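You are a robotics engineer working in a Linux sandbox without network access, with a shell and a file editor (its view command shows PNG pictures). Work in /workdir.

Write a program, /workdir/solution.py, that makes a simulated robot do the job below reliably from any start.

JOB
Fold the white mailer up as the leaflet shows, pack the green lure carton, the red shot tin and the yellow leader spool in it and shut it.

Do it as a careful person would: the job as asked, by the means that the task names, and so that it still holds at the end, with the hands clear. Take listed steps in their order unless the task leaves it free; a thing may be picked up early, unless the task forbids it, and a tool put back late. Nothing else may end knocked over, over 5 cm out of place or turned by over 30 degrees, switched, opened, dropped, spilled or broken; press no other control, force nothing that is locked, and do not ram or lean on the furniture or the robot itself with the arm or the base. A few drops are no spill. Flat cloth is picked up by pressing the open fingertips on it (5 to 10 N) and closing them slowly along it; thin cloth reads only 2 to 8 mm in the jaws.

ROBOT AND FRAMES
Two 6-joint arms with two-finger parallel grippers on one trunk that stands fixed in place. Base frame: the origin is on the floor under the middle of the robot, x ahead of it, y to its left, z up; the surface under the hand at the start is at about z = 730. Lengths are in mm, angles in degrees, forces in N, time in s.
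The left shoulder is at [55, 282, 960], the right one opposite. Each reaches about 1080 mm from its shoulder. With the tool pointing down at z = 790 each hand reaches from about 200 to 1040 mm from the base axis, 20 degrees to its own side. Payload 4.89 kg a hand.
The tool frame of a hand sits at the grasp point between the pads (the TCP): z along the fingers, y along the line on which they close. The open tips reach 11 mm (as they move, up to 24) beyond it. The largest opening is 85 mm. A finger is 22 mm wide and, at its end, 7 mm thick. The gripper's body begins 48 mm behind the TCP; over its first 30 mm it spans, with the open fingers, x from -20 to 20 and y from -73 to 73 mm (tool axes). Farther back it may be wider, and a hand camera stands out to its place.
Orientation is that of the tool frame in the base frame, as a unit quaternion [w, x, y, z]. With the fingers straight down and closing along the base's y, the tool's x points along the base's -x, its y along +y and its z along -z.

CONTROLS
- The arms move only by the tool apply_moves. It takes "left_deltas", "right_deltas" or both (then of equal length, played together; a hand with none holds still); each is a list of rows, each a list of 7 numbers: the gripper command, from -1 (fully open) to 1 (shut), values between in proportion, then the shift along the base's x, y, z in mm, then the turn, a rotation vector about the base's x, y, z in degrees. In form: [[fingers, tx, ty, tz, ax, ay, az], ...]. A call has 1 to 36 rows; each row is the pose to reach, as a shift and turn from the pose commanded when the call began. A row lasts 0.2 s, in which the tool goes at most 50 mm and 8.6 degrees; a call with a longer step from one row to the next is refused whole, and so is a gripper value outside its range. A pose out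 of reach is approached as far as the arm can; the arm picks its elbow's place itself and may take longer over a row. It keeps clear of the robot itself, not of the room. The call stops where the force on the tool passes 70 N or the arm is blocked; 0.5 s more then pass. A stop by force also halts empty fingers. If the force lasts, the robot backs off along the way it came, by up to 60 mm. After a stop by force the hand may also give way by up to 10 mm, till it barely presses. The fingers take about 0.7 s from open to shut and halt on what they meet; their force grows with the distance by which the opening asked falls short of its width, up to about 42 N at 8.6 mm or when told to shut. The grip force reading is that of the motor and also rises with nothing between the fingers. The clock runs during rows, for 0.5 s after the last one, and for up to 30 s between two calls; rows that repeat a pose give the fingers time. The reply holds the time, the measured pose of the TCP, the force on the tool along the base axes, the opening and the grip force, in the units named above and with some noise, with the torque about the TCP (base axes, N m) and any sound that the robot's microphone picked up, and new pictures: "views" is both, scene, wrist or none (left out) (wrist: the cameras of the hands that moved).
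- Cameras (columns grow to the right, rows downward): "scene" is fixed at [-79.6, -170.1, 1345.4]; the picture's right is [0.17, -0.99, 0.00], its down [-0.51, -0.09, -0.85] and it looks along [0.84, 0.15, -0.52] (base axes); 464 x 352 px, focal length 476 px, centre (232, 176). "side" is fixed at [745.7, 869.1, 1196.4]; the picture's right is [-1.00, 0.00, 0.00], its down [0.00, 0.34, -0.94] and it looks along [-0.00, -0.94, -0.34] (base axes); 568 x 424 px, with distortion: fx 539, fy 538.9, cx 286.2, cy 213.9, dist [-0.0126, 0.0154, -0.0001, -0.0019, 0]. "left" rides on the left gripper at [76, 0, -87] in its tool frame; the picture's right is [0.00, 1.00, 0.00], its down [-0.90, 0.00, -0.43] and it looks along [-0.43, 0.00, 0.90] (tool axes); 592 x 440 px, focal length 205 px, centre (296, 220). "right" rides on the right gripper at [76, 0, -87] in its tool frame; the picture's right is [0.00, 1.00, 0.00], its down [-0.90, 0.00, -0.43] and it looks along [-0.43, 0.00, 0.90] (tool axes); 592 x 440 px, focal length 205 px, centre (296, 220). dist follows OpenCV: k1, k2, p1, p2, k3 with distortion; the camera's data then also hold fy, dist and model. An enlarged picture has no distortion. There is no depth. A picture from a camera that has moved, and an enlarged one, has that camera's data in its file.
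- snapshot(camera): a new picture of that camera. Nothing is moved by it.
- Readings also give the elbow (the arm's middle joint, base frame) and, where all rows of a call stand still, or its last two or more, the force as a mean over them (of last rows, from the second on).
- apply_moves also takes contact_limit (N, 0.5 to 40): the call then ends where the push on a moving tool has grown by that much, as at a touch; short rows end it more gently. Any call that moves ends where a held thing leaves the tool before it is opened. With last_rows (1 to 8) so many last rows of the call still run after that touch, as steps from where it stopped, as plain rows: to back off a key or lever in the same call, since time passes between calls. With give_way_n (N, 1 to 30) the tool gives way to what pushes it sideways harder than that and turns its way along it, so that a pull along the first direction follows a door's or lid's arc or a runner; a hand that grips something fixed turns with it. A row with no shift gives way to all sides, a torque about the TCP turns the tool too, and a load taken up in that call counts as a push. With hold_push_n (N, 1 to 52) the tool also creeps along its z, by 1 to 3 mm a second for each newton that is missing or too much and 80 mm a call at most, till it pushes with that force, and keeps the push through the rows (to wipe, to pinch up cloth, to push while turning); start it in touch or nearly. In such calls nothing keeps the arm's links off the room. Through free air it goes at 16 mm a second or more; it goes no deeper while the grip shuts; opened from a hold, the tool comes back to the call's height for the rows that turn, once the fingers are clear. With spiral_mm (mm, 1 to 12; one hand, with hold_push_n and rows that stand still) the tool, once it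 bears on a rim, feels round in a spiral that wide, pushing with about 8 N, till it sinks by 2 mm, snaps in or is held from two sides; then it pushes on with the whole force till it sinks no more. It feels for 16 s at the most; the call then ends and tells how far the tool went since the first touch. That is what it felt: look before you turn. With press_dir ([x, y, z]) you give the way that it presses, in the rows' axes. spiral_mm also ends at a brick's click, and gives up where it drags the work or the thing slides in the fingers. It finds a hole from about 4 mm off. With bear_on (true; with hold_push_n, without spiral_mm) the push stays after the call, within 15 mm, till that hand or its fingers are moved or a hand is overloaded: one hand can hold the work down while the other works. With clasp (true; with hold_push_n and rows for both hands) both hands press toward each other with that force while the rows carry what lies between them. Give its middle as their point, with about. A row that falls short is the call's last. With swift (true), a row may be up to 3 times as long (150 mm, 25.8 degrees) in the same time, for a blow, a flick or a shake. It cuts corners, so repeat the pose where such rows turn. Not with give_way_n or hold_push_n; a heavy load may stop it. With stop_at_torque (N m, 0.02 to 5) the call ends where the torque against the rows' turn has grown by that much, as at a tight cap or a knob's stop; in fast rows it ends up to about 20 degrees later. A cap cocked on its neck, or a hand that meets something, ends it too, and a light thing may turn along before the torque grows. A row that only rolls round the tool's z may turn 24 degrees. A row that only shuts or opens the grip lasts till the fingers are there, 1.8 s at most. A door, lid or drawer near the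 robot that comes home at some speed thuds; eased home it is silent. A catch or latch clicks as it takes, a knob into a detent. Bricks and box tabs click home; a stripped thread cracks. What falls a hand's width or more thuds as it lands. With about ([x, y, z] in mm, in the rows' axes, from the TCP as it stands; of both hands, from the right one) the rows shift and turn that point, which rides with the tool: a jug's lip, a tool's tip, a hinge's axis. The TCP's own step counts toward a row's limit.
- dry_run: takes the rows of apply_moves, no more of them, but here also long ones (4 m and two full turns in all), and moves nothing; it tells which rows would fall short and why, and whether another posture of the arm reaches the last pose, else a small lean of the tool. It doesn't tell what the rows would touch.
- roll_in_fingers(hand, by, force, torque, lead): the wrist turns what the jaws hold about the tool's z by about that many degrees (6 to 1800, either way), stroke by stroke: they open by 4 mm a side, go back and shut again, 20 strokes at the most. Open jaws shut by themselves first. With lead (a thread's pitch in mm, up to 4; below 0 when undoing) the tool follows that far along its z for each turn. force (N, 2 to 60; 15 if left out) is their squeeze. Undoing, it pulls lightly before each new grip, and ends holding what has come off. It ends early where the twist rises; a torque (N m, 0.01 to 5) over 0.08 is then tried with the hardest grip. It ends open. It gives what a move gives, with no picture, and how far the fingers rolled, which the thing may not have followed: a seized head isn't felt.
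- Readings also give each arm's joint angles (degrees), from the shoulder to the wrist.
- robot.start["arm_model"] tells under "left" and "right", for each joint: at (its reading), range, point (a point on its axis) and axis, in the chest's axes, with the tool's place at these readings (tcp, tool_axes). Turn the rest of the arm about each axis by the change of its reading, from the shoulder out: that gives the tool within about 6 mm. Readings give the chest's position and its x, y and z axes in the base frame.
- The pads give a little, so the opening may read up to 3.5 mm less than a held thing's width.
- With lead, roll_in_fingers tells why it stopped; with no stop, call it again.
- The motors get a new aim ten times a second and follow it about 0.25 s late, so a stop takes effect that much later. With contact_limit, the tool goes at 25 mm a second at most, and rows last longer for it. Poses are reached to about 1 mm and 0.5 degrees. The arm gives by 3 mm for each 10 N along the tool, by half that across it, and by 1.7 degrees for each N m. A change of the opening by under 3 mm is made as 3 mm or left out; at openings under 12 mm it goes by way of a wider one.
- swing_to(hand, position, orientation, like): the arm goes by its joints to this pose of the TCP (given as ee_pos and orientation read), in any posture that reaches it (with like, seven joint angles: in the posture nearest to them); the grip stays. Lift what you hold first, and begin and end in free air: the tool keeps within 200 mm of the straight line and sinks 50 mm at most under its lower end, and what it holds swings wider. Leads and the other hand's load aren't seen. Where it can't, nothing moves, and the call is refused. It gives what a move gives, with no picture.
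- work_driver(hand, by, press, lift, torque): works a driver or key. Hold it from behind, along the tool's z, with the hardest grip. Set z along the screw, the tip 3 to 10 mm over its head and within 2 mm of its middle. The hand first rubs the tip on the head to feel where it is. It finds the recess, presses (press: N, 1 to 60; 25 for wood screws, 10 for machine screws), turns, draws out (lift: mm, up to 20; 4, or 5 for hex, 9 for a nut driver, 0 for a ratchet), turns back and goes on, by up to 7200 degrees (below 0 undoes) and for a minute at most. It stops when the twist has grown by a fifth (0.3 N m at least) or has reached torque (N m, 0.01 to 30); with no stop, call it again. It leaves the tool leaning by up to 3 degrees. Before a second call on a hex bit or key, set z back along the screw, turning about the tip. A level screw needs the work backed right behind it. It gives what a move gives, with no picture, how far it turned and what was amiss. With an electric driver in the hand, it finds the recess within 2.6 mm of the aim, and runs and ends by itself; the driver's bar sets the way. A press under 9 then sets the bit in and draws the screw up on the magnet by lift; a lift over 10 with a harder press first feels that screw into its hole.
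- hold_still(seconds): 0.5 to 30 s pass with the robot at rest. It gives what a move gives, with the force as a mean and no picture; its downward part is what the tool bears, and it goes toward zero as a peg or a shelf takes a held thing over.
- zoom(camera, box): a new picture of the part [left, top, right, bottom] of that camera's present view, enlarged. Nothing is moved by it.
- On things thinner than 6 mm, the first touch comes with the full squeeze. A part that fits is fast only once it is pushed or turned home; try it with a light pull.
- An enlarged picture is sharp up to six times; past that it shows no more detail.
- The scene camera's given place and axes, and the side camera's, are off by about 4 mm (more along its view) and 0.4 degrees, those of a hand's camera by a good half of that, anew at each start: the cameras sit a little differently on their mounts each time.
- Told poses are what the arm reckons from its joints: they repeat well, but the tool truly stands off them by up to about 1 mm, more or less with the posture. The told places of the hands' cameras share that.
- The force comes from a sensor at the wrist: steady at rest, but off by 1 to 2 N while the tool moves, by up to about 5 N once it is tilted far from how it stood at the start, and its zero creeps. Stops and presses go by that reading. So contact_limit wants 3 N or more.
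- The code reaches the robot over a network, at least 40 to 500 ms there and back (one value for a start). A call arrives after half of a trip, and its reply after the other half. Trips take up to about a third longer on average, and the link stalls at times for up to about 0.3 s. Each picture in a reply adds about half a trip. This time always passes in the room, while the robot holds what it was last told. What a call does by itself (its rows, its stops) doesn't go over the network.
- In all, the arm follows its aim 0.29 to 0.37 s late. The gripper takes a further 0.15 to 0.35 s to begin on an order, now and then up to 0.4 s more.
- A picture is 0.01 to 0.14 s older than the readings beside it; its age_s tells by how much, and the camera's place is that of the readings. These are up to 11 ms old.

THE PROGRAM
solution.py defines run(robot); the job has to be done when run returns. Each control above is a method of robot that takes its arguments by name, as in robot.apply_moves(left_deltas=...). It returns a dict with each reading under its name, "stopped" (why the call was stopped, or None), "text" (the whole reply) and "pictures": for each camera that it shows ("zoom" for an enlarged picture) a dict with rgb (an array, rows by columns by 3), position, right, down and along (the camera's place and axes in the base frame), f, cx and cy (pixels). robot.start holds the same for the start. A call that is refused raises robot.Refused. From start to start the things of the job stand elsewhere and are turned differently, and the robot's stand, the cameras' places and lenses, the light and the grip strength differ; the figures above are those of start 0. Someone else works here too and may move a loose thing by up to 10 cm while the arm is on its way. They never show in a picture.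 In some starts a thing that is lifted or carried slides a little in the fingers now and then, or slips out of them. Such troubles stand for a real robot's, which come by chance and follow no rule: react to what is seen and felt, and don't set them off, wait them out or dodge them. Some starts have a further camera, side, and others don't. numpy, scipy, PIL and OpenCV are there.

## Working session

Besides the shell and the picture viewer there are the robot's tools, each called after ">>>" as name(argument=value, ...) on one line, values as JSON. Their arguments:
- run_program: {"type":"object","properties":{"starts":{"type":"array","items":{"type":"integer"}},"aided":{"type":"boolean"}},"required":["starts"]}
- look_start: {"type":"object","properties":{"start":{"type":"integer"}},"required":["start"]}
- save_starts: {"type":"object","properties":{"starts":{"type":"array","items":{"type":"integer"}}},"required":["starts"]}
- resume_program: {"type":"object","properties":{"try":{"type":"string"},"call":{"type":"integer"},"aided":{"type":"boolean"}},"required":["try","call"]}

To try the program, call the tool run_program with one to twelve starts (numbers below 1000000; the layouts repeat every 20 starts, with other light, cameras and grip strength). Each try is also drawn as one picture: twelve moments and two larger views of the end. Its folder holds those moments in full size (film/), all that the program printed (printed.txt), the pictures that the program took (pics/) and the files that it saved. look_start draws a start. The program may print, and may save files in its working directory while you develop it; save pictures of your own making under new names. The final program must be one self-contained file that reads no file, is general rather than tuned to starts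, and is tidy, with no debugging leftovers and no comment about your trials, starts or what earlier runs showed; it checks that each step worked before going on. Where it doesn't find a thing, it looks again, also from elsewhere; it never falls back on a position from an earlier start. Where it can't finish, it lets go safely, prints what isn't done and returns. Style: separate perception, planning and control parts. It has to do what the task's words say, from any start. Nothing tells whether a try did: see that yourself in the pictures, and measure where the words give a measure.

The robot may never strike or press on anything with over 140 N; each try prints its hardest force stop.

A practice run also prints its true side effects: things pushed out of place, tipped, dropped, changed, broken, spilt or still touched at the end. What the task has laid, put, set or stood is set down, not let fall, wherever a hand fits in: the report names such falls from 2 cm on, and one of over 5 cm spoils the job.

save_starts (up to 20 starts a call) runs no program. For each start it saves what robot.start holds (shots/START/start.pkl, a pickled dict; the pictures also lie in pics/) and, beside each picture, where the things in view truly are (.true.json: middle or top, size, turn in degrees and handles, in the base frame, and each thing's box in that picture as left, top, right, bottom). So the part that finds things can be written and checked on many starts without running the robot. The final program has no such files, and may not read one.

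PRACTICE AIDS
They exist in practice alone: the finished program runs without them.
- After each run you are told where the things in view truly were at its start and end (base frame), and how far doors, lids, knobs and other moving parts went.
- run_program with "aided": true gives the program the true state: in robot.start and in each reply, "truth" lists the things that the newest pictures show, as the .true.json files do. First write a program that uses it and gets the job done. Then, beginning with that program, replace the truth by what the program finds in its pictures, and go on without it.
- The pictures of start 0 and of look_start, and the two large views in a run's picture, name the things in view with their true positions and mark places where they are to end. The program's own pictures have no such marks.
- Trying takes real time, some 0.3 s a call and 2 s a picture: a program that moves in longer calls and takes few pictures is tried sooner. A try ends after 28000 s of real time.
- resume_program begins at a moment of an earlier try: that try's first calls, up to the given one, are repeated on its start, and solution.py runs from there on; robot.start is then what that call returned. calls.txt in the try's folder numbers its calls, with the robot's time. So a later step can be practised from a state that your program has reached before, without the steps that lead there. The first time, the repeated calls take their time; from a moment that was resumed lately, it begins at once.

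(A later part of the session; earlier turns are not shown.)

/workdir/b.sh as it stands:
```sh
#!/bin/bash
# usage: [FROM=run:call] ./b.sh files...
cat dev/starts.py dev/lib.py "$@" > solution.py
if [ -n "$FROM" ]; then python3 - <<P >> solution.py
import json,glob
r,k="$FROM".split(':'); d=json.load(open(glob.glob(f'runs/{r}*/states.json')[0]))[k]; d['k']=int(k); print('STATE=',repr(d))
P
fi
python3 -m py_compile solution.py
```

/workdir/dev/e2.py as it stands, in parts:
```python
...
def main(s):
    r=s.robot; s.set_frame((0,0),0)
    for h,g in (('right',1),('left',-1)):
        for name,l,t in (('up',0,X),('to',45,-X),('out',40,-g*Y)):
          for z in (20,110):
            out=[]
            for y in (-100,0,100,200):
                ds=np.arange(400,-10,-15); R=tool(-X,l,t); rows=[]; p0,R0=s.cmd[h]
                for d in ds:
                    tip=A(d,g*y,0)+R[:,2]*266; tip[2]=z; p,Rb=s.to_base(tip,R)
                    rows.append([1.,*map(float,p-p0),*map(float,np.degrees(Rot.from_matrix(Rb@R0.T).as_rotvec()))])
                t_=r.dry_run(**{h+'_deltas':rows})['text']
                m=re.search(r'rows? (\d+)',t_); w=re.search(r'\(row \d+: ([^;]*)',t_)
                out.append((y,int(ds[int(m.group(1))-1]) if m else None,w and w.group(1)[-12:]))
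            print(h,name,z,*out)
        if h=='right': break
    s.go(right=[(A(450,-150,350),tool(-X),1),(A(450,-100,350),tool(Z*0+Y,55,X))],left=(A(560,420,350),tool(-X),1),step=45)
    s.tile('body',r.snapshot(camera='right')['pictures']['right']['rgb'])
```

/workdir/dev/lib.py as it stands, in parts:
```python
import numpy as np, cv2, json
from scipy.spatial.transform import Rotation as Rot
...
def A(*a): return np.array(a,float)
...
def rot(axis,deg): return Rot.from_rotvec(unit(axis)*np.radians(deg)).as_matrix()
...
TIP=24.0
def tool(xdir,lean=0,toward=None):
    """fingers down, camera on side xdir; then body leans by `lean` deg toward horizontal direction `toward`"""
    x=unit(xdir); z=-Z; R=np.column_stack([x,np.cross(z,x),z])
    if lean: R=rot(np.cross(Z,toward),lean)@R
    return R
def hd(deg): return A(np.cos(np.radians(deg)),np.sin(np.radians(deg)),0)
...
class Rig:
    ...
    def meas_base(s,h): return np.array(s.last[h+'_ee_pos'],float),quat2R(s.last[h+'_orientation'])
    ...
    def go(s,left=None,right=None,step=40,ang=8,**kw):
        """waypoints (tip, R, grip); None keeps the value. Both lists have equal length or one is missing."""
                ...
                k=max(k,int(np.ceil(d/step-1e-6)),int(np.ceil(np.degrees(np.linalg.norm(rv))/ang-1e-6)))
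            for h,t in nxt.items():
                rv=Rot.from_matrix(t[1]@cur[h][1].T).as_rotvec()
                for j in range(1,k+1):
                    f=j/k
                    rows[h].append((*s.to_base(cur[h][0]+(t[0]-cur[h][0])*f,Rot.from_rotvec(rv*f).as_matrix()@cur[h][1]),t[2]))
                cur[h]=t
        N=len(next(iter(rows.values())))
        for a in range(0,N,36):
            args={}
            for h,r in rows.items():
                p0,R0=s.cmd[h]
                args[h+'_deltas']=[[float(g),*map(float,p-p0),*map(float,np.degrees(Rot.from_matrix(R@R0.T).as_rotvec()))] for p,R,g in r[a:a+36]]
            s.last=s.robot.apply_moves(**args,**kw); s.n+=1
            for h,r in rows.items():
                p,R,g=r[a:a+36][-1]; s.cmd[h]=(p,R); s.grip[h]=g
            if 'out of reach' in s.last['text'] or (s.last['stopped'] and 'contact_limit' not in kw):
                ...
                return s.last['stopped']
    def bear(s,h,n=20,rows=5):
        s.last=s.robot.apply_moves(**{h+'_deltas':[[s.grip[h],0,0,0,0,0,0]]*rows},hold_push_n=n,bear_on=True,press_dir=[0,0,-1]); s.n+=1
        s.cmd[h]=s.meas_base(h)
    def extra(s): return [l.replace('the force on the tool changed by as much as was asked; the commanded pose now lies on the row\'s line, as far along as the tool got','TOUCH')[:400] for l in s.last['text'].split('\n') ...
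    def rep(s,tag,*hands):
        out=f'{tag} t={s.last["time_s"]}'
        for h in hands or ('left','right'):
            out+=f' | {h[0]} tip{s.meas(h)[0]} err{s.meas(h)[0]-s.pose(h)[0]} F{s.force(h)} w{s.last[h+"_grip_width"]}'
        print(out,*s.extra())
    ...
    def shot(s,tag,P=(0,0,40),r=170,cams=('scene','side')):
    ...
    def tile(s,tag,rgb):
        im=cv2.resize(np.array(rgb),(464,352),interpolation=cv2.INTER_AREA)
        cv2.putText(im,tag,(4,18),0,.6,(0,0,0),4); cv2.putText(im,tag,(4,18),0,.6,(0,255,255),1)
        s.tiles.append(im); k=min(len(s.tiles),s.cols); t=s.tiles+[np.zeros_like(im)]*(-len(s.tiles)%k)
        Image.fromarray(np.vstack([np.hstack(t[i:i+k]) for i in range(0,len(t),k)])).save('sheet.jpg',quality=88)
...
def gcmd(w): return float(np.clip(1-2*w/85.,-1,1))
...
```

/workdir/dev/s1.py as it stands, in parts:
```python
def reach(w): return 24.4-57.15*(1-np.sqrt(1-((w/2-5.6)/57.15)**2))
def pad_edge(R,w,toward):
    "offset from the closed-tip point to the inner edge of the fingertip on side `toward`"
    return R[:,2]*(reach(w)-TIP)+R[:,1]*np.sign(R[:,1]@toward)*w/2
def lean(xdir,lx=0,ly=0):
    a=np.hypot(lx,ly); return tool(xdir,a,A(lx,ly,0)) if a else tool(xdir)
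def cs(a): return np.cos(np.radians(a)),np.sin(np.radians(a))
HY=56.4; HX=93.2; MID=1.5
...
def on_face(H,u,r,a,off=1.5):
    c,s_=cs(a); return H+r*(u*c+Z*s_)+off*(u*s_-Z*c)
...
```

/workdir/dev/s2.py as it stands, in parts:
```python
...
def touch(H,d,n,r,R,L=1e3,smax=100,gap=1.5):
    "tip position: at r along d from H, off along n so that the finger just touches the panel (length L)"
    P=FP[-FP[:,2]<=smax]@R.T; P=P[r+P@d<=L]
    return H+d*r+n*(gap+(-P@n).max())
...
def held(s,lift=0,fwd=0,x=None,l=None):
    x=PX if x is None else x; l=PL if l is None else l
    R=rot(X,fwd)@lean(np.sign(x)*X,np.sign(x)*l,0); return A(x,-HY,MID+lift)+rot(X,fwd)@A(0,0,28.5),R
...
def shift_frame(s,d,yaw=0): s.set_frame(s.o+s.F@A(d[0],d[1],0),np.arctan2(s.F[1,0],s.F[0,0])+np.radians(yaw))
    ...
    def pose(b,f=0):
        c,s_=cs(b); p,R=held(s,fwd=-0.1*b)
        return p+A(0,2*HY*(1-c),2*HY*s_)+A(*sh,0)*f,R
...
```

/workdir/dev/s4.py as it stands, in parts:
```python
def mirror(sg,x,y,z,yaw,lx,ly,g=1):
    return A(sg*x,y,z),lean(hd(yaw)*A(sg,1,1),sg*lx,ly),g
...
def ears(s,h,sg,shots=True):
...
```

>>> resume_program(try="028_start6", call=23, aided=true)

```text
start 6: the program ran to its end; ended at 109 s after 25 calls; force stops 0; side effects: order box front is still touched; order box right side is still touched; order box right inner is still touched; picture: runs/029_start6/film.png
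truly, at the start (base frame, mm): white mailer middle [536.0, -49.0, 731.0], turned -147.0 degrees; green lure carton middle [803.0, 215.0, 738.0], turned -46.0 degrees; white mailer inside top [538.0, -52.0, 733.0], turned -147.0 degrees; red shot tin middle [685.0, 237.0, 738.0], turned -153.0 degrees; yellow leader spool middle [613.0, 178.0, 738.0], turned 153.0 degrees; white mailer lid middle [631.0, -195.0, 731.0], turned to -0.0 degrees (shut 90.0, open 0.0); white mailer right lid wing middle [543.0, -253.0, 731.0], turned to 0.0 degrees (shut 90.0, open 0.0); white mailer back wall middle [584.0, -123.0, 731.0], turned to -0.0 degrees (shut 90.0, open 0.0); white mailer right back ear middle [487.0, -184.0, 731.0], turned to 0.0 degrees (shut 90.0, open 0.0); white mailer tuck flap middle [677.0, -265.0, 731.0], turned to -0.0 degrees (shut 90.0, open 0.0); white mailer left lid wing middle [720.0, -138.0, 731.0], turned to 0.0 degrees (shut 90.0, open 0.0); white mailer right outer wall middle [431.0, -117.0, 731.0], turned to -0.0 degrees (shut 90.0, open 0.0); white mailer left back ear middle [680.0, -59.0, 731.0], turned to 0.0 degrees (shut 90.0, open 0.0); white mailer right wall top middle [402.0, -136.0, 731.0], turned to 0.0 degrees (shut 90.0, open 0.0); white mailer right inner wall middle [374.0, -155.0, 731.0], turned to 0.0 degrees (shut 90.0, open 0.0); white mailer left outer wall middle [641.0, 19.0, 731.0], turned to -0.0 degrees (shut 90.0, open 0.0)
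truly, at the end (base frame, mm): white mailer middle [518.0, -19.0, 731.0], turned -147.0 degrees; green lure carton middle [803.0, 215.0, 738.0], turned -46.0 degrees; white mailer inside top [520.0, -23.0, 733.0], turned -147.0 degrees; red shot tin middle [685.0, 237.0, 738.0], turned -153.0 degrees; yellow leader spool middle [613.0, 178.0, 738.0], turned 153.0 degrees; white mailer right inner wall middle [445.0, -66.0, 766.0], turned to 108.7 degrees (shut 90.0, open 0.0); white mailer right outer wall middle [440.0, -70.0, 763.0], turned to 90.0 degrees (shut 90.0, open 0.0); white mailer right wall top middle [443.0, -68.0, 796.0], turned to 71.4 degrees (shut 90.0, open 0.0); white mailer right front ear middle [425.0, -41.0, 762.0], turned to 89.6 degrees (shut 90.0, open 0.0); white mailer right back ear middle [461.0, -96.0, 763.0], turned to 89.6 degrees (shut 90.0, open 0.0); white mailer front wall middle [487.0, 28.0, 763.0], turned to 89.6 degrees (shut 90.0, open 0.0); white mailer left front ear middle [584.0, 91.0, 762.0], turned to -0.0 degrees (shut 90.0, open 0.0); white mailer back wall middle [550.0, -69.0, 763.0], turned to 85.6 degrees (shut 90.0, open 0.0); white mailer right lid wing middle [481.0, -156.0, 838.0], turned to 0.9 degrees (shut 90.0, open 0.0); white mailer left outer wall middle [623.0, 49.0, 732.0], turned to 0.2 degrees (shut 90.0, open 0.0); white mailer lid middle [570.0, -99.0, 838.0], turned to -33.8 degrees (shut 90.0, open 0.0)
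truly, parts that move: white mailer lid turns from 90 (shut) to 0 (open) degrees: -0 at the start, -70.8 to 25.9 on the way, -33.8 at the end; white mailer right lid wing turns from 90 (shut) to 0 (open) degrees: 0 at the start, 0 to 0.9 on the way, 0.9 at the end; white mailer back wall turns from 90 (shut) to 0 (open) degrees: -0 at the start, -0 to 156.3 on the way, 85.6 at the end; white mailer right back ear turns from 90 (shut) to 0 (open) degrees: 0 at the start, -58.3 to 167.8 on the way, 89.6 at the end; white mailer tuck flap turns from 90 (shut) to 0 (open) degrees: -0 at the start, -0 to 1 on the way, 0.8 at the end; white mailer left lid wing turns from 90 (shut) to 0 (open) degrees: 0 at the start, 0 to 0.1 on the way, 0.1 at the end; white mailer right outer wall turns from 90 (shut) to 0 (open) degrees: -0 at the start, -0 to 90.5 on the way, 90 at the end; white mailer left back ear turns from 90 (shut) to 0 (open) degrees: 0 at the start, -58.3 to 0.1 on the way, -22.1 at the end
    knuckle M[-1.6 -0.8  1. ] yaw-1 tilt0 BW=156 FW=90 LBE=-56 Lid=-71 RBE=-56 RLW=1
    rel M[-1.1 -0.   1. ] yaw-0 tilt0 BW=86 FW=90 LBE=-29 RBE=-29 RLW=1
    ear0 M[-1.1 -0.   1. ] yaw-0 tilt0 BW=86 FW=90 LBE=-29 Lid=-35 RBE=-29 RLW=1
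bear t=72.7 | r tip[54.3 38.9  9.7] err[ 0.3 -0.1 -0.3] F[ 0.5 -0.8  0.1] w0.0
    bear M[-1.9  0.5  2. ] yaw-0 tilt0 BW=80 FW=90 Lid=-35 RBE=168 RLW=1
fear t=79.7 | r tip[ 58.3 -36.4  16.1] err[ 0.3 -0.4  0.1] F[ 0.2  1.1 -0.4] w0.0
    fear M[-1.1 -0.   2. ] yaw-0 tilt0 BW=80 FW=90 LBE=-29 Lid=-35 RBE=91 RFE=167 RLW=1
    ears M[-1.1 -0.   2. ] yaw-0 tilt0 BW=80 FW=90 LBE=-29 RBE=91 RFE=90
50 t=89.3 | l tip[-30.  -55.6  31.6] err[-0.   0.8  1.6] F[ 1.2 -0.   5.6] w3.2 | r tip[171.  -44.1  56. ] err[ 0.5  0.2 -0.1] F[ 1.4 -0.7 -0.6] w0.0
    50 M[-1.9  0.5  1. ] yaw1 tilt0 BW=83 FW=90 LBE=-22 RBE=91 RFE=90 RIW=4 ROW=44 RWT=5
up t=92.9 | l tip[-29.8 -55.9  31.6] err[0.2 0.5 1.6] F[ 1.9 -1.3  6. ] w2.8 | r tip[ 85.3 -22.1 115. ] err[-0.  -0.1  0.5] F[ 1.2  0.  -0.2] w0.0
over t=95.4 | l tip[-30.  -55.9  31.5] err[0.  0.5 1.5] F[ 1.3 -2.5  6.5] w2.8 | r tip[50.5 -0.1 81.6] err[ 0.1 -0.1  0.7] F[ 0.9 -0.2  1.8] w0.0
open t=99.2 | l tip[-30.1 -56.2  31.5] err[-0.1  0.2  1.5] F[ 2.4 -2.2  6.2] w2.8 | r tip[82.8 -0.1 50.5] err[-0.2 -0.1  1.1] F[-0.5  0.2  2.8] w66.5
    open M[-1.9  0.5  2. ] yaw-0 tilt0 BW=83 FW=90 Lid=-34 RBE=90 RFE=90 RIW=20 RLW=1 ROW=88 RWT=84
down t=103.6 | l tip[-29.8 -56.3  31.2] err[0.2 0.1 1.2] F[ 0.9 -0.7  0.9] w2.8 | r tip[83.9 -0.  22.6] err[ 0.1 -0.   0.5] F[-1.7  0.1  2.3] w23.5
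    down M[-1.1 -0.   2. ] yaw-0 tilt0 BW=86 FW=90 Lid=-34 RBE=90 RFE=90 RIW=64 RLW=1 ROW=89 RWT=98
shut t=106.9 | l tip[-29.8 -56.3  31.2] err[0.2 0.1 1.2] F[ 1.8 -0.6  2. ] w3.2 | r tip[90.2 -0.3 23.9] err[ 0.2 -0.3  2.9] F[1.3 0.3 8.4] w9.2
    shut M[-1.1 -0.   1. ] yaw-0 tilt0 BW=86 FW=90 Lid=-34 RBE=90 RFE=90 RIW=109 RLW=1 ROW=90 RWT=71
```

View /workdir/runs/029_start6/sheet.jpg

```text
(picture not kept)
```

```bash
cd /workdir && tail -28 runs/029_start6/calls.txt | cut -c1-150 | tr '\n' ';'
```

```text
21 53.6 s apply_moves;22 54.2 s zoom;23 56.2 s apply_moves;24 58.4 s apply_moves;25 59.1 s zoom;26 60.6 s apply_moves;27 64.2 s apply_moves;28 64.8 s zoom;29 67.7 s apply_moves;30 68.3 s zoom;31 72.7 s apply_moves;32 73.2 s zoom;33 79.7 s apply_moves;34 80.2 s zoom;35 83.0 s apply_moves;36 83.5 s zoom;37 86.8 s apply_moves;38 89.3 s apply_moves;39 89.8 s zoom;40 92.9 s apply_moves;41 95.4 s apply_moves;42 99.2 s apply_moves;43 99.6 s zoom;44 103.6 s apply_moves;45 104.1 s zoom;46 106.9 s apply_moves;47 107.5 s zoom;48 108.2 s zoom;
```

```bash
cd /workdir && cat > dev/e1.py <<'E'
def main(s):
    print(s.robot.hold_still(seconds=.5)['text'][-400:])
    p,R=s.pose('right')
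    for w in (11,14,18,26,40):
        s.go(right=[(p,R,gcmd(w))]*3); s.rep(str(w),'right'); s.shot(str(w),(80,0,40),100,('scene',))
    s.go(right=[(p+Z*70,),(A(150,-30,150),lean(-Y,10,0))]); s.shot('free',(80,0,40),100)
    s.go(right=[(A(0,20,130),lean(-X,0,0))] if 0 else [(A(110,0,130),lean(-X,0,0))],left=held(s))
    s.tile('hand',s.robot.snapshot(camera='right')['pictures']['right']['rgb'])
    s.tile('handL',s.robot.snapshot(camera='left')['pictures']['left']['rgb'])
E
sed -i "s/(A(110,0,130),lean(-X,0,0))\],left=held(s))/(A(130,0,130),lean(-Y,0,0))])/" dev/e1.py
FROM=029:46 ./b.sh dev/s1.py dev/s2.py dev/s3.py dev/s4.py dev/e1.py
```

```text
(no output)
```

>>> resume_program(try="029_start6", call=46, aided=true)

```text
start 6: the program ran to its end; ended at 130 s after 17 calls; force stops 0; side effects: order box front is still touched; picture: runs/030_start6/film.png
truly, at the start (base frame, mm): white mailer middle [536.0, -49.0, 731.0], turned -147.0 degrees; green lure carton middle [803.0, 215.0, 738.0], turned -46.0 degrees; white mailer inside top [538.0, -52.0, 733.0], turned -147.0 degrees; red shot tin middle [685.0, 237.0, 738.0], turned -153.0 degrees; yellow leader spool middle [613.0, 178.0, 738.0], turned 153.0 degrees; white mailer lid middle [631.0, -195.0, 731.0], turned to -0.0 degrees (shut 90.0, open 0.0); white mailer right lid wing middle [543.0, -253.0, 731.0], turned to 0.0 degrees (shut 90.0, open 0.0); white mailer back wall middle [584.0, -123.0, 731.0], turned to -0.0 degrees (shut 90.0, open 0.0); white mailer right back ear middle [487.0, -184.0, 731.0], turned to 0.0 degrees (shut 90.0, open 0.0); white mailer tuck flap middle [677.0, -265.0, 731.0], turned to -0.0 degrees (shut 90.0, open 0.0); white mailer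 left lid wing middle [720.0, -138.0, 731.0], turned to 0.0 degrees (shut 90.0, open 0.0); white mailer right outer wall middle [431.0, -117.0, 731.0], turned to -0.0 degrees (shut 90.0, open 0.0); white mailer left back ear middle [680.0, -59.0, 731.0], turned to 0.0 degrees (shut 90.0, open 0.0); white mailer right wall top middle [402.0, -136.0, 731.0], turned to 0.0 degrees (shut 90.0, open 0.0); white mailer right inner wall middle [374.0, -155.0, 731.0], turned to 0.0 degrees (shut 90.0, open 0.0); white mailer left outer wall middle [641.0, 19.0, 731.0], turned to -0.0 degrees (shut 90.0, open 0.0)
truly, at the end (base frame, mm): white mailer middle [519.0, -19.0, 732.0], turned -147.0 degrees; green lure carton middle [803.0, 215.0, 738.0], turned -46.0 degrees; white mailer inside top [521.0, -22.0, 733.0], turned -147.0 degrees; red shot tin middle [685.0, 237.0, 738.0], turned -153.0 degrees; yellow leader spool middle [613.0, 178.0, 738.0], turned 153.0 degrees; white mailer front wall middle [488.0, 29.0, 763.0], turned to 89.6 degrees (shut 90.0, open 0.0); white mailer left front ear middle [584.0, 91.0, 762.0], turned to -0.0 degrees (shut 90.0, open 0.0); white mailer right wall top middle [443.0, -68.0, 795.0], turned to 79.2 degrees (shut 90.0, open 0.0); white mailer right lid wing middle [485.0, -160.0, 836.0], turned to 0.8 degrees (shut 90.0, open 0.0); white mailer left outer wall middle [624.0, 49.0, 732.0], turned to 0.1 degrees (shut 90.0, open 0.0); white mailer back wall middle [552.0, -69.0, 763.0], turned to 83.2 degrees (shut 90.0, open 0.0); white mailer right outer wall middle [440.0, -70.0, 763.0], turned to 89.6 degrees (shut 90.0, open 0.0); white mailer right inner wall middle [446.0, -66.0, 765.0], turned to 100.1 degrees (shut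 90.0, open 0.0); white mailer right front ear middle [426.0, -41.0, 762.0], turned to 89.5 degrees (shut 90.0, open 0.0); white mailer left wall top middle [653.0, 68.0, 732.0], turned to -0.0 degrees (shut 90.0, open 0.0); white mailer left back ear middle [651.0, -15.0, 760.0], turned to -22.2 degrees (shut 90.0, open 0.0)
truly, parts that move: white mailer lid turns from 90 (shut) to 0 (open) degrees: -0 at the start, -70.8 to -0 on the way, -33.8 at the end; white mailer right lid wing turns from 90 (shut) to 0 (open) degrees: 0 at the start, 0 to 0.9 on the way, 0.8 at the end; white mailer back wall turns from 90 (shut) to 0 (open) degrees: -0 at the start, -0 to 156.3 on the way, 83.2 at the end; white mailer right back ear turns from 90 (shut) to 0 (open) degrees: 0 at the start, -58.3 to 167.8 on the way, 89.5 at the end; white mailer tuck flap turns from 90 (shut) to 0 (open) degrees: -0 at the start, -0 to 0.8 on the way, 0.8 at the end; white mailer left lid wing turns from 90 (shut) to 0 (open) degrees: 0 at the start, 0 to 0.1 on the way, 0.1 at the end; white mailer right outer wall turns from 90 (shut) to 0 (open) degrees: -0 at the start, -0 to 90.5 on the way, 89.6 at the end; white mailer left back ear turns from 90 (shut) to 0 (open) degrees: 0 at the start, -58.3 to 0 on the way, -22.2 at the end
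: [0.0, 0.479, 0.878, -0.001]
right_wrist_force: [-1.3, -0.5, 8.5]
right_mean force: [-0.65, -0.82, 8.44]
right_ft_torque: [-0.31, -0.05, -0.05]
right_grip_width: 9.2
right_gripper_force: 26.1
right_joint angles: [27.7, 25.3, 0.0, 120.5, 145.7, 90.1, 84.9]
right_elbow: [218.0, -328.9, 1344.1]
chest position: [-0.3, -0.1, 960.0]
chest axes: [[1.0, 0.0, 0.0002], [0.0, 1.0, 0.0], [-0.0002, 0.0, 1.0]]
11 t=110.8 | r tip[89.9 -0.5 23.9] err[-0.1 -0.5  2.9] F[-0.3  0.4 -0.5] w11.2
    11 M[-1.1 -0.   1. ] yaw-0 tilt0 BW=86 FW=90 Lid=-34 RBE=90 RFE=90 RIW=103 RLW=1 ROW=90 RWT=76
14 t=113.3 | r tip[90.  -0.6 23.9] err[ 0.  -0.6  2.9] F[-0.6  0.3  0.4] w14.5
    14 M[-1.1 -0.   1. ] yaw-0 tilt0 BW=86 FW=90 Lid=-34 RBE=90 RFE=90 RIW=102 RLW=1 ROW=90 RWT=77
18 t=115.9 | r tip[90.  -0.6 24. ] err[ 0.  -0.6  3. ] F[-0.4  0.5 -0.1] w18.5
    18 M[-1.9  0.5  2. ] yaw-0 tilt0 BW=84 FW=90 Lid=-34 RBE=90 RFE=90 RIW=101 RLW=1 ROW=90 RWT=78
26 t=118.6 | r tip[90.1 -0.6 24. ] err[ 0.1 -0.6  3. ] F[-0.7  0.2  0.2] w26.5
    26 M[-1.9  0.5  1. ] yaw-0 tilt0 BW=83 FW=90 Lid=-34 RBE=90 RFE=90 RIW=101 RLW=1 ROW=90 RWT=79
40 t=121.7 | r tip[90.2 -0.7 24. ] err[ 0.2 -0.7  3. ] F[-0.5  0.5  0.4] w40.5
    40 M[-1.1 -0.   2. ] yaw-0 tilt0 BW=83 FW=90 RBE=90 RFE=90 RIW=100 RLW=1 ROW=90 RWT=79
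    free M[-1.9  0.5  2. ] yaw-0 tilt0 BW=83 FW=90 LBE=-22 RFE=90 RIW=100 RLW=1 ROW=90 RWT=79
```

View /workdir/runs/030_start6/sheet.jpg

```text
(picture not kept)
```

```bash
cd /workdir && cat > dev/e1.py <<'E'
def main(s):
    p,R=s.pose('right')
    def show(tag):
        print([k for k in s.last if not k.startswith(('left','right','chest'))],[l for l in s.last['text'].split('\n') if 'sound' in l.lower() or 'click' in l.lower()])
        s.rep(tag,'right'); s.shot(tag,(80,0,40),100,('scene',))
    for dz in (3,6):
        s.go(right=[(p-Z*dz,R,1)]*3); show(f'dz{dz}')
    s.go(right=[(None,R,gcmd(26))]*3); show('open')
    s.go(right=[(A(90,0,80),R,gcmd(26)),(A(90,0,80),R,1),(A(90,0,80),R,1),(A(90,0,68),R,1)])
    for z in (64,60,56):
        s.go(right=[(A(90,0,z),R,1)]*3); show(f'z{z}')
    s.go(right=[(A(90,0,90),R,1)]*3); show('up')
E
FROM=029:46 ./b.sh dev/s1.py dev/s2.py dev/s3.py dev/s4.py dev/e1.py
```

```text
(no output)
```

>>> resume_program(try="029_start6", call=46, aided=true)

```text
start 6: the program ran to its end; ended at 129 s after 15 calls; force stops 0; side effects: order box front is still touched; picture: runs/031_start6/film.png
truly, at the start (base frame, mm): white mailer middle [536.0, -49.0, 731.0], turned -147.0 degrees; green lure carton middle [803.0, 215.0, 738.0], turned -46.0 degrees; white mailer inside top [538.0, -52.0, 733.0], turned -147.0 degrees; red shot tin middle [685.0, 237.0, 738.0], turned -153.0 degrees; yellow leader spool middle [613.0, 178.0, 738.0], turned 153.0 degrees; white mailer lid middle [631.0, -195.0, 731.0], turned to -0.0 degrees (shut 90.0, open 0.0); white mailer right lid wing middle [543.0, -253.0, 731.0], turned to 0.0 degrees (shut 90.0, open 0.0); white mailer back wall middle [584.0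, -123.0, 731.0], turned to -0.0 degrees (shut 90.0, open 0.0); white mailer right back ear middle [487.0, -184.0, 731.0], turned to 0.0 degrees (shut 90.0, open 0.0); white mailer tuck flap middle [677.0, -265.0, 731.0], turned to -0.0 degrees (shut 90.0, open 0.0); white mailer left lid wing middle [720.0, -138.0, 731.0], turned to 0.0 degrees (shut 90.0, open 0.0); white mailer right outer wall middle [431.0, -117.0, 731.0], turned to -0.0 degrees (shut 90.0, open 0.0); white mailer left back ear middle [680.0, -59.0, 731.0], turned to 0.0 degrees (shut 90.0, open 0.0); white mailer right wall top middle [402.0, -136.0, 731.0], turned to 0.0 degrees (shut 90.0, open 0.0); white mailer right inner wall middle [374.0, -155.0, 731.0], turned to 0.0 degrees (shut 90.0, open 0.0); white mailer left outer wall middle [641.0, 19.0, 731.0], turned to -0.0 degrees (shut 90.0, open 0.0)
truly, at the end (base frame, mm): white mailer middle [518.0, -19.0, 732.0], turned -147.0 degrees; green lure carton middle [803.0, 215.0, 738.0], turned -46.0 degrees; white mailer inside top [521.0, -22.0, 733.0], turned -147.0 degrees; red shot tin middle [685.0, 237.0, 738.0], turned -153.0 degrees; yellow leader spool middle [613.0, 178.0, 738.0], turned 153.0 degrees; white mailer front wall middle [488.0, 28.0, 763.0], turned to 89.8 degrees (shut 90.0, open 0.0); white mailer right wall top middle [443.0, -68.0, 795.0], turned to 87.9 degrees (shut 90.0, open 0.0); white mailer right inner wall middle [446.0, -66.0, 764.0], turned to 91.4 degrees (shut 90.0, open 0.0); white mailer right outer wall middle [440.0, -70.0, 763.0], turned to 89.6 degrees (shut 90.0, open 0.0); white mailer left front ear middle [584.0, 91.0, 762.0], turned to -0.0 degrees (shut 90.0, open 0.0); white mailer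 right front ear middle [426.0, -42.0, 762.0], turned to 89.5 degrees (shut 90.0, open 0.0); white mailer right lid wing middle [480.0, -153.0, 840.0], turned to 0.8 degrees (shut 90.0, open 0.0); white mailer left outer wall middle [623.0, 49.0, 732.0], turned to 0.1 degrees (shut 90.0, open 0.0); white mailer back wall middle [550.0, -67.0, 763.0], turned to 88.0 degrees (shut 90.0, open 0.0); white mailer lid middle [568.0, -95.0, 839.0], turned to -33.9 degrees (shut 90.0, open 0.0); white mailer left wall top middle [652.0, 68.0, 732.0], turned to -0.0 degrees (shut 90.0, open 0.0)
truly, parts that move: white mailer lid turns from 90 (shut) to 0 (open) degrees: -0 at the start, -33.9 to -0 on the way, -33.9 at the end; white mailer right lid wing turns from 90 (shut) to 0 (open) degrees: 0 at the start, 0 to 0.9 on the way, 0.8 at the end; white mailer back wall turns from 90 (shut) to 0 (open) degrees: -0 at the start, -0 to 88 on the way, 88 at the end; white mailer right back ear turns from 90 (shut) to 0 (open) degrees: 0 at the start, 0 to 0 on the way, 0 at the end; white mailer tuck flap turns from 90 (shut) to 0 (open) degrees: -0 at the start, -0 to -0 on the way, -0 at the end; white mailer left lid wing turns from 90 (shut) to 0 (open) degrees: 0 at the start, 0 to 0 on the way, 0 at the end; white mailer right outer wall turns from 90 (shut) to 0 (open) degrees: -0 at the start, -0 to 90.4 on the way, 89.6 at the end; white mailer left back ear turns from 90 (shut) to 0 (open) degrees: 0 at the start, 0 to 0 on the way, 0 at the end
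['stopped', 'text', 'time_s', 'truth', 'pictures'] []
dz3 t=108.7 | r tip[89.9 -0.5 23.9] err[-0.1 -0.5  5.9] F[ 2.2  0.1 16.9] w9.2
    dz3 M[-1.1 -0.   1. ] yaw-0 tilt0 BW=86 FW=90 Lid=-34 RFE=90 RIW=108 RLW=1 ROW=90 RWT=72
['stopped', 'text', 'time_s', 'truth', 'pictures'] []
dz6 t=111.3 | r tip[89.8 -0.5 23.7] err[-0.2 -0.5  8.7] F[ 4.2  0.6 24.5] w9.2
    dz6 M[-1.1 -0.   1. ] yaw-0 tilt0 BW=86 FW=90 Lid=-34 RFE=90 RIW=107 RLW=1 ROW=90 RWT=73
['stopped', 'text', 'time_s', 'truth', 'pictures'] []
open t=115.0 | r tip[89.8 -0.5 23.7] err[-0.2 -0.5  8.7] F[-0.7  0.2  0. ] w26.5
    open M[-1.9  0.5  2. ] yaw-0 tilt0 BW=84 FW=90 Lid=-34 RFE=90 RIW=102 RLW=1 ROW=90 RWT=77
['stopped', 'text', 'time_s', 'heard', 'truth', 'pictures'] ['heard: click, click']
z64 t=120.5 | r tip[89.5 -0.  66.2] err[-0.5 -0.   2.2] F[0.7 1.4 5.1] w0.0 heard: click, click
    z64 M[-1.1 -0.   1. ] yaw-0 tilt0 BW=88 FW=90 Lid=-34 RFE=90 RIW=99 RLW=1 ROW=90 RWT=80
['stopped', 'text', 'time_s', 'truth', 'pictures'] []
z60 t=123.0 | r tip[89.1 -0.2 65.7] err[-0.9 -0.2  5.7] F[ 3.9  0.3 14.1] w0.0
    z60 M[-1.1 -0.   1. ] yaw-0 tilt0 BW=88 FW=90 Lid=-34 RFE=90 RIW=97 RLW=1 ROW=90 RWT=82
['stopped', 'text', 'time_s', 'truth', 'pictures'] []
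z56 t=125.5 | r tip[88.9 -0.5 65.1] err[-1.1 -0.5  9.1] F[ 2.2 -0.  21.6] w0.0
    z56 M[-1.1 -0.   1. ] yaw-0 tilt0 BW=88 FW=90 Lid=-34 RFE=90 RIW=92 RLW=1 ROW=90 RWT=89
['stopped', 'text', 'time_s', 'truth', 'pictures'] []
up t=128.1 | r tip[90.4  0.  90.2] err[0.4 0.  0.2] F[-0.1  0.4 -0.2] w0.0
    up M[-1.1 -0.   2. ] yaw-0 tilt0 BW=88 FW=90 Lid=-34 RFE=90 RIW=91 RLW=1 ROW=90 RWT=88
```

```bash
cd /workdir
tail -4 runs/031_start6/calls.txt
cat > dev/s3.py <<'E'
def carry(s,h,dx,dy,yaw,lift=4):
    p,R=s.pose(h); n=int(max(np.hypot(dx,dy)/25,abs(yaw)/6))+1
    W=[(rot(Z,yaw*f+1e-9)@p+A(dx*f,dy*f,lift),rot(Z,yaw*f+1e-9)@R) for f in np.linspace(0,1,n+1)]
    s.go(**{h:W+[(W[-1][0]-Z*lift,)]}); shift_frame(s,(dx,dy),yaw)
def side(s,h,sg,first,shots=()):
    o='left' if h=='right' else 'right'; u=sg*X; hp,hR=s.pose(o)
    H=A(sg*HX,0,MID)
    def shot(t,P):
        s.rep(t)
        if t in shots: s.shot(t,P,150,('scene',))
    if first:
        B=A(0,HY,MID); tilt=lambda f:rot(X,-33*f+1e-9); F=A(0,-HY,MID)
        holder=lambda f:(hp+B+tilt(f)@(F-B)-F,hR)
    else:
        B=A(-sg*HX,0,0); tilt=lambda f:rot(Y,-sg*10*f+1e-9)
        holder=lambda f:(B+tilt(f)@(hp-B),tilt(f)@hR)
    def edge(f,a,r=103):
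        R=lean(-Y,0,-45); return B+tilt(f)@(on_face(H-Y*52,u,r,a)-B)+R[:,2]*22+R[:,0]*11+u*10,R,1
    def face(a,l,y,r=108):
        R=lean(-Y,0,-l); c,s_=cs(a); return touch(H+Y*y,u*c+Z*s_,u*s_-Z*c,r,R,L=130,smax=30),R,1
    def bend(b,l,y,r=42):
        R=lean(-Y,0,-l); c,s_=cs(b); c2,s2=cs(b/2)
        return touch(A(sg*(HX-6.7*s2),y,64.6+6.7*c2),-u*s_+Z*c,u*c+Z*s_,r,R,L=61,smax=30),R,1
    p,R,_=edge(1,0)
    s.go(**{h:[(A(sg*190,-70,130),R,1),(p-Y*35+Z*10,),(p-Y*35-Z*9,),(p-Z*9,)],o:[holder(0),holder(1)]},step=40)
    shot('lift',(sg*150,0,40))
    K=((.94,3),(.76,12),(.52,24),(.24,37),(0,50))
    s.go(**{h:[edge(*k) for k in K],o:[holder(k[0]) for k in K]},step=16)
    shot('50',(sg*120,0,50))
    s.go(**{h:[edge(0,64,112),face(78,40,-38,102),face(92,32,-30),bend(25,24,-22),bend(45,16,-14),bend(62,8,-6),bend(78,0,0,40)]},step=17)
    shot('over',(sg*80,0,60))
    R=lean(-Y,0,0); z0=s.pose(h)[0][2]
    def jaw(xi,z,w): return A(sg*xi,0,z)-pad_edge(R,w,-u),R,gcmd(w)
    s.go(**{h:[jaw(49,z0,w) for w in (8,16,24,32,40,48,56,62,66,66)]+[jaw(50,56,66)]+
      [jaw(*k) for k in ((50,55,60),(50,54,53),(50,52,46),(51,45,45),(52,38,43.5),(56,32,39.5),(60,27,35.5),(66,24,29.5),(72,22,23.5),(72,22,23.5))]},step=12)
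    shot('down',(sg*80,0,60))
    s.go(**{h:[jaw(78,21,17.5),jaw(84,21,11.5)]+[(A(sg*90,0,21),R,1)]*3})
    shot('shut',(sg*80,0,60))
    s.go(**{h:[(None,R,gcmd(20))]*3+[(A(sg*90,0,80),),(None,R,1),(None,R,1),(A(sg*90,0,68),),(A(sg*90,0,61),)]+[(A(sg*90,0,55),)]*3+[(A(sg*90,0,80),)]})
    shot('click',(sg*80,0,60))
def grab_side(s,h,sg):
    R=lean(-Y,0,0)
    s.go(**{h:[(A(sg*90,0,85),R,gcmd(30))]*3+[(A(sg*90,0,30),)]+[(None,R,1)]*4}); s.rep('grab',h)
E
cat > dev/e1.py <<'E'
def main(s):
    grab_side(s,'right',1)
    p,R=s.pose('left'); s.go(left=[(p,R,gcmd(30))]*3+[(p-R[:,2]*70,),(A(-130,-70,130),lean(hd(-120),-10,-5),1)])
    s.shot('free',(0,0,50),170,('scene',))
    carry(s,'right',60,0,20); s.shot('moved',(-50,0,50),220,('scene',))
    s.go(left=mirror(-1,175,70,70,-30,30,-18))
    ears(s,'left',-1)
    side(s,'left',-1,False,('lift','50','over','down','click'))
E
N=$(tail -1 runs/031_start6/calls.txt | cut -d' ' -f1); FROM=031:$((N-1)) ./b.sh dev/s1.py dev/s2.py dev/s3.py dev/s4.py dev/e1.py; echo $((N-1))
```

```text
58 125.5 s apply_moves
59 126.1 s zoom
60 128.1 s apply_moves
61 128.6 s zoom
60
```

>>> resume_program(try="031_start6", call=60, aided=true)

```text
start 6: the program ran to its end; ended at 179 s after 23 calls; force stops 0; side effects: order box right side is still touched; order box right inner is still touched; order box left side is still touched; order box left inner is still touched; picture: runs/032_start6/film.png
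truly, at the start (base frame, mm): white mailer middle [536.0, -49.0, 731.0], turned -147.0 degrees; green lure carton middle [803.0, 215.0, 738.0], turned -46.0 degrees; white mailer inside top [538.0, -52.0, 733.0], turned -147.0 degrees; red shot tin middle [685.0, 237.0, 738.0], turned -153.0 degrees; yellow leader spool middle [613.0, 178.0, 738.0], turned 153.0 degrees; white mailer lid middle [631.0, -195.0, 731.0], turned to -0.0 degrees (shut 90.0, open 0.0); white mailer right lid wing middle [543.0, -253.0, 731.0], turned to 0.0 degrees (shut 90.0, open 0.0); white mailer back wall middle [584.0, -123.0, 731.0], turned to -0.0 degrees (shut 90.0, open 0.0); white mailer right back ear middle [487.0, -184.0, 731.0], turned to 0.0 degrees (shut 90.0, open 0.0); white mailer tuck flap middle [677.0, -265.0, 731.0], turned to -0.0 degrees (shut 90.0, open 0.0); white mailer left lid wing middle [720.0, -138.0, 731.0], turned to 0.0 degrees (shut 90.0, open 0.0); white mailer right outer wall middle [431.0, -117.0, 731.0], turned to -0.0 degrees (shut 90.0, open 0.0); white mailer left back ear middle [680.0, -59.0, 731.0], turned to 0.0 degrees (shut 90.0, open 0.0); white mailer right wall top middle [402.0, -136.0, 731.0], turned to 0.0 degrees (shut 90.0, open 0.0); white mailer right inner wall middle [374.0, -155.0, 731.0], turned to 0.0 degrees (shut 90.0, open 0.0); white mailer left outer wall middle [641.0, 19.0, 731.0], turned to -0.0 degrees (shut 90.0, open 0.0)
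truly, at the end (base frame, mm): white mailer middle [468.0, -52.0, 732.0], turned -127.0 degrees; green lure carton middle [803.0, 215.0, 738.0], turned -46.0 degrees; white mailer inside top [471.0, -54.0, 733.0], turned -127.0 degrees; red shot tin middle [685.0, 237.0, 738.0], turned -153.0 degrees; yellow leader spool middle [608.0, 182.0, 738.0], turned 144.0 degrees; white mailer right wall top middle [414.0, -124.0, 795.0], turned to 87.8 degrees (shut 90.0, open 0.0); white mailer left inner wall middle [513.0, 9.0, 765.0], turned to 61.0 degrees (shut 90.0, open 0.0); white mailer left outer wall middle [524.0, 23.0, 763.0], turned to 89.9 degrees (shut 90.0, open 0.0); white mailer left wall top middle [522.0, 20.0, 794.0], turned to 98.6 degrees (shut 90.0, open 0.0); white mailer right inner wall middle [415.0, -122.0, 764.0], turned to 92.6 degrees (shut 90.0, open 0.0); white mailer right outer wall middle [411.0, -127.0, 764.0], turned to 89.6 degrees (shut 90.0, open 0.0); white mailer left back ear middle [547.0, 0.0, 762.0], turned to 91.7 degrees (shut 90.0, open 0.0); white mailer left front ear middle [496.0, 39.0, 762.0], turned to 90.1 degrees (shut 90.0, open 0.0); white mailer right front ear middle [388.0, -105.0, 762.0], turned to 89.5 degrees (shut 90.0, open 0.0); white mailer front wall middle [422.0, -18.0, 763.0], turned to 90.0 degrees (shut 90.0, open 0.0); white mailer back wall middle [513.0, -86.0, 763.0], turned to 88.4 degrees (shut 90.0, open 0.0)
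truly, parts that move: white mailer lid turns from 90 (shut) to 0 (open) degrees: -0 at the start, -33.9 to -0 on the way, -33.9 at the end; white mailer right lid wing turns from 90 (shut) to 0 (open) degrees: 0 at the start, 0 to 0.9 on the way, 0.8 at the end; white mailer back wall turns from 90 (shut) to 0 (open) degrees: -0 at the start, -0 to 88.4 on the way, 88.4 at the end; white mailer right back ear turns from 90 (shut) to 0 (open) degrees: 0 at the start, 0 to 0 on the way, 0 at the end; white mailer tuck flap turns from 90 (shut) to 0 (open) degrees: -0 at the start, -0 to -0 on the way, -0 at the end; white mailer left lid wing turns from 90 (shut) to 0 (open) degrees: 0 at the start, 0 to 0.1 on the way, 0.1 at the end; white mailer right outer wall turns from 90 (shut) to 0 (open) degrees: -0 at the start, -0 to 90.4 on the way, 89.6 at the end; white mailer left back ear turns from 90 (shut) to 0 (open) degrees: 0 at the start, -22.3 to 170.7 on the way, 91.7 at the end
grab t=132.0 | r tip[90.  -0.3 29.9] err[-0.  -0.3 -0.1] F[-1.5  0.1  0.3] w9.5
    free M[-1.1 -0.   2. ] yaw-0 tilt0 BW=88 FW=90 Lid=-34 RFE=90 RIW=92 RLW=1 ROW=90 RWT=88
    moved M[-1.8  0.2  2. ] yaw-0 tilt0 BW=88 FW=90 Lid=-34 RFE=90 RIW=92 RLW=1 ROW=90 RWT=88
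    ear0 M[-1.   0.8  2. ] yaw-0 tilt0 BW=88 FW=90 LBE=-22 RFE=90 RIW=92 RLW=1 ROW=90 RWT=88
bear t=148.8 | l tip[-53.7  39.2  10.4] err[0.3 0.2 0.4] F[-1.3 -1.6  1.8] w0.0
    bear M[-1.   0.8  2. ] yaw-0 tilt0 BW=88 FW=90 LBE=171 RFE=90 RIW=92 RLW=1 ROW=90 RWT=88
fear t=155.9 | l tip[-58.  -35.6  16.4] err[-0.   0.4  0.4] F[-0.3 -0.5 -0.7] w0.0
    fear M[-1.2 -0.6  2. ] yaw-0 tilt0 BW=88 FW=90 LBE=93 LFE=167 RFE=90 RIW=92 RLW=1 ROW=90 RWT=88
    ears M[-1.8  0.2  2. ] yaw-0 tilt0 BW=88 FW=90 LBE=93 LFE=91 RFE=90 RIW=92 RLW=1 ROW=90 RWT=88
lift t=163.1 | l tip[-201.3  -43.7   18.3] err[0.5 0.6 0.4] F[-2.  -2.3  3.5] w0.0 | r tip[95.1 -0.  29.8] err[-0.2 -0.  -0.3] F[ 0.2 -0.4 -0.1] w9.5
    lift M[ 0.4  0.6 18. ] yaw-0 tilt10 BW=88 FW=90 LFE=91 RFE=90 RIW=92 RLW=1 ROW=90 RWT=88
50 t=166.0 | l tip[-170.1  -44.7   56.6] err[ 0.4 -0.5  0.5] F[-3.7 -2.5  3. ] w0.0 | r tip[90.5  0.3 30.2] err[0.5 0.3 0.2] F[ 2.2  1.3 -0.1] w9.5
    50 M[-0.8  2.2  3. ] yaw-1 tilt1 BW=88 FW=90 LFE=91 LIW=4 LOW=44 LWT=5 RFE=90 RIW=92 RLW=1 ROW=90 RWT=88
over t=170.9 | l tip[-50.3  -0.2  81.5] err[ 0.1 -0.2  0.6] F[-0.3 -0.8  2.1] w0.0 | r tip[90.5  0.1 29.8] err[ 0.5  0.1 -0.2] F[ 2.   0.4 -0.5] w9.5
    over M[-0.2  1.4  2. ] yaw-0 tilt0 BW=88 FW=90 LBE=93 LFE=91 LIW=11 LOW=90 LWT=62 Lid=-34 RFE=90 RIW=92 RLW=1 ROW=90 RWT=88
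ABORT t=177.4 | l tip[-83.4   0.5  23.2] err[0.3 0.5 1.1] F[-0.2  0.1  3.1] w24.0 | r tip[90.4  0.  30.1] err[0.4 0.  0.1] F[ 0.5  0.1 -0.7] w9.5 stopped in row 23 (left hand): the held thing left the tool; the commanded pose is now the measured one
    abort M[-1.   0.8  2. ] yaw-0 tilt0 BW=88 FW=90 LBE=92 LFE=90 LIW=61 LOW=90 LWT=99 RFE=90 RIW=93 ROW=90 RWT=88
```

View /workdir/runs/032_start6/sheet.jpg

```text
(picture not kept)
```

```bash
cd /workdir && tail -9 runs/032_start6/calls.txt | tr '\n' ';'
```

```text
75 163.1 s apply_moves;76 163.7 s zoom;77 166.0 s apply_moves;78 166.5 s zoom;79 170.9 s apply_moves;80 171.5 s zoom;81 177.4 s apply_moves;82 177.9 s zoom;83 178.6 s zoom;
```

```bash
cd /workdir
python3 - <<'E'
import re
s=open('dev/lib.py').read()
old=s[s.index("        for a in range(0,N,36):"):s.index("    def bear(")]
new='''        a=0
        while a<N:
            args={}
            for h,r in rows.items():
                p0,R0=s.cmd[h]
                args[h+'_deltas']=[[float(g),*map(float,p-p0),*map(float,np.degrees(Rot.from_matrix(R@R0.T).as_rotvec()))] for p,R,g in r[a:a+36]]
            s.last=s.robot.apply_moves(**args,**kw); s.n+=1
            if s.last.get('heard'): print('   heard',s.last['heard'])
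            for h,r in rows.items():
                p,R,g=r[a:a+36][-1]; s.cmd[h]=(p,R); s.grip[h]=g
            if s.last['stopped'] and 'left the tool' in s.last['text']:
                k=int(re.search(r'stopped in row (\\d+)',s.last['text']).group(1)); print('   LEFT TOOL row',k,s.last['stopped'])
                for h in rows: s.cmd[h]=s.meas_base(h)
                a+=max(k-1,0); continue
            if 'out of reach' in s.last['text'] or (s.last['stopped'] and 'contact_limit' not in kw):
                s.rep('ABORT'); raise Abort
            if s.last['stopped']:
                for h in rows: s.cmd[h]=s.meas_base(h)
                return s.last['stopped']
            a+=36
'''
s=s.replace(old,new).replace("import numpy as np, cv2, json","import numpy as np, cv2, json, re")
s=s.replace("'right joints','truth'))]","'right joints','truth','heard'))]")
open('dev/lib.py','w').write(s)
s=open('dev/s3.py').read()
s=s.replace("""    shot('over',(sg*80,0,60))
""","""    shot('over',(sg*80,0,60))
    roll_in(s,h,sg,shot)
def roll_in(s,h,sg,shot):
    u=sg*X
""")
open('dev/s3.py','w').write(s)
E
cat > dev/s5.py <<'E'
def local(s,p,yaw): return s.F.T@(A(*p,730)-s.o), yaw-np.degrees(np.arctan2(s.F[1,0],s.F[0,0]))
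def pack(s,p,yaw,w,zb,grip=8,drop=0,tag=''):
    "yaw: direction of the camera side (item's long axis); zb: height of the surface it is set on"
    R=tool(hd(yaw)); e=TIP-reach(w); R2=tool(-X); wo=min(w+30,85)
    P=A(p[0],p[1],grip-e)
    s.go(left=[(A(-90,-60,170),),(P+Z*140,R,gcmd(wo)),(P+Z*30,),(P,)]+[(P,R,gcmd(w-9))]*4,step=45); s.rep('grip','left')
    Q=A(0,0,zb+grip-e+drop)
    s.go(left=[(P+Z*40,),(P+Z*125,),(A(0,0,125),R2),(Q+Z*15,),(Q,),(Q,)],step=40); s.rep('set','left'); s.shot(tag,(0,0,50),130,('scene',) if tag!='carton' else ('scene','side'))
    s.go(left=[(Q,R2,gcmd(w+6))]*3); s.rep('open','left'); s.go(left=[(A(0,0,130),)],step=30)
E
cat > dev/e1.py <<'E'
def main(s):
    roll_in(s,'left',-1,lambda t,P:s.rep(t))
    s.go(left=(A(-120,-40,150),)); s.shot('sides',(0,0,50),150,('scene',))
    p,R=s.pose('right'); s.go(right=[(p,R,gcmd(30))]*3+[(p+Z*70,),(A(170,120,230),)])
    p,y=local(s,(803,215),-46); print(p,y); pack(s,p,y+180 if np.cos(np.radians(y+135))<0 else y,36,3,tag='carton')
    p,y=local(s,(685,237),-153); print(p,y); pack(s,p,y+180 if np.cos(np.radians(y+135))<0 else y,44,20,6,tag='tin')
    p,y=local(s,(608,182),0); pack(s,p,180,52,36,6,tag='spool')
    s.go(left=(A(-150,-80,170),None,1)); s.shot('packed',(0,0,50),150)
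E
FROM=032:79 ./b.sh dev/s[1-5].py dev/e1.py
```

```text
(no output)
```

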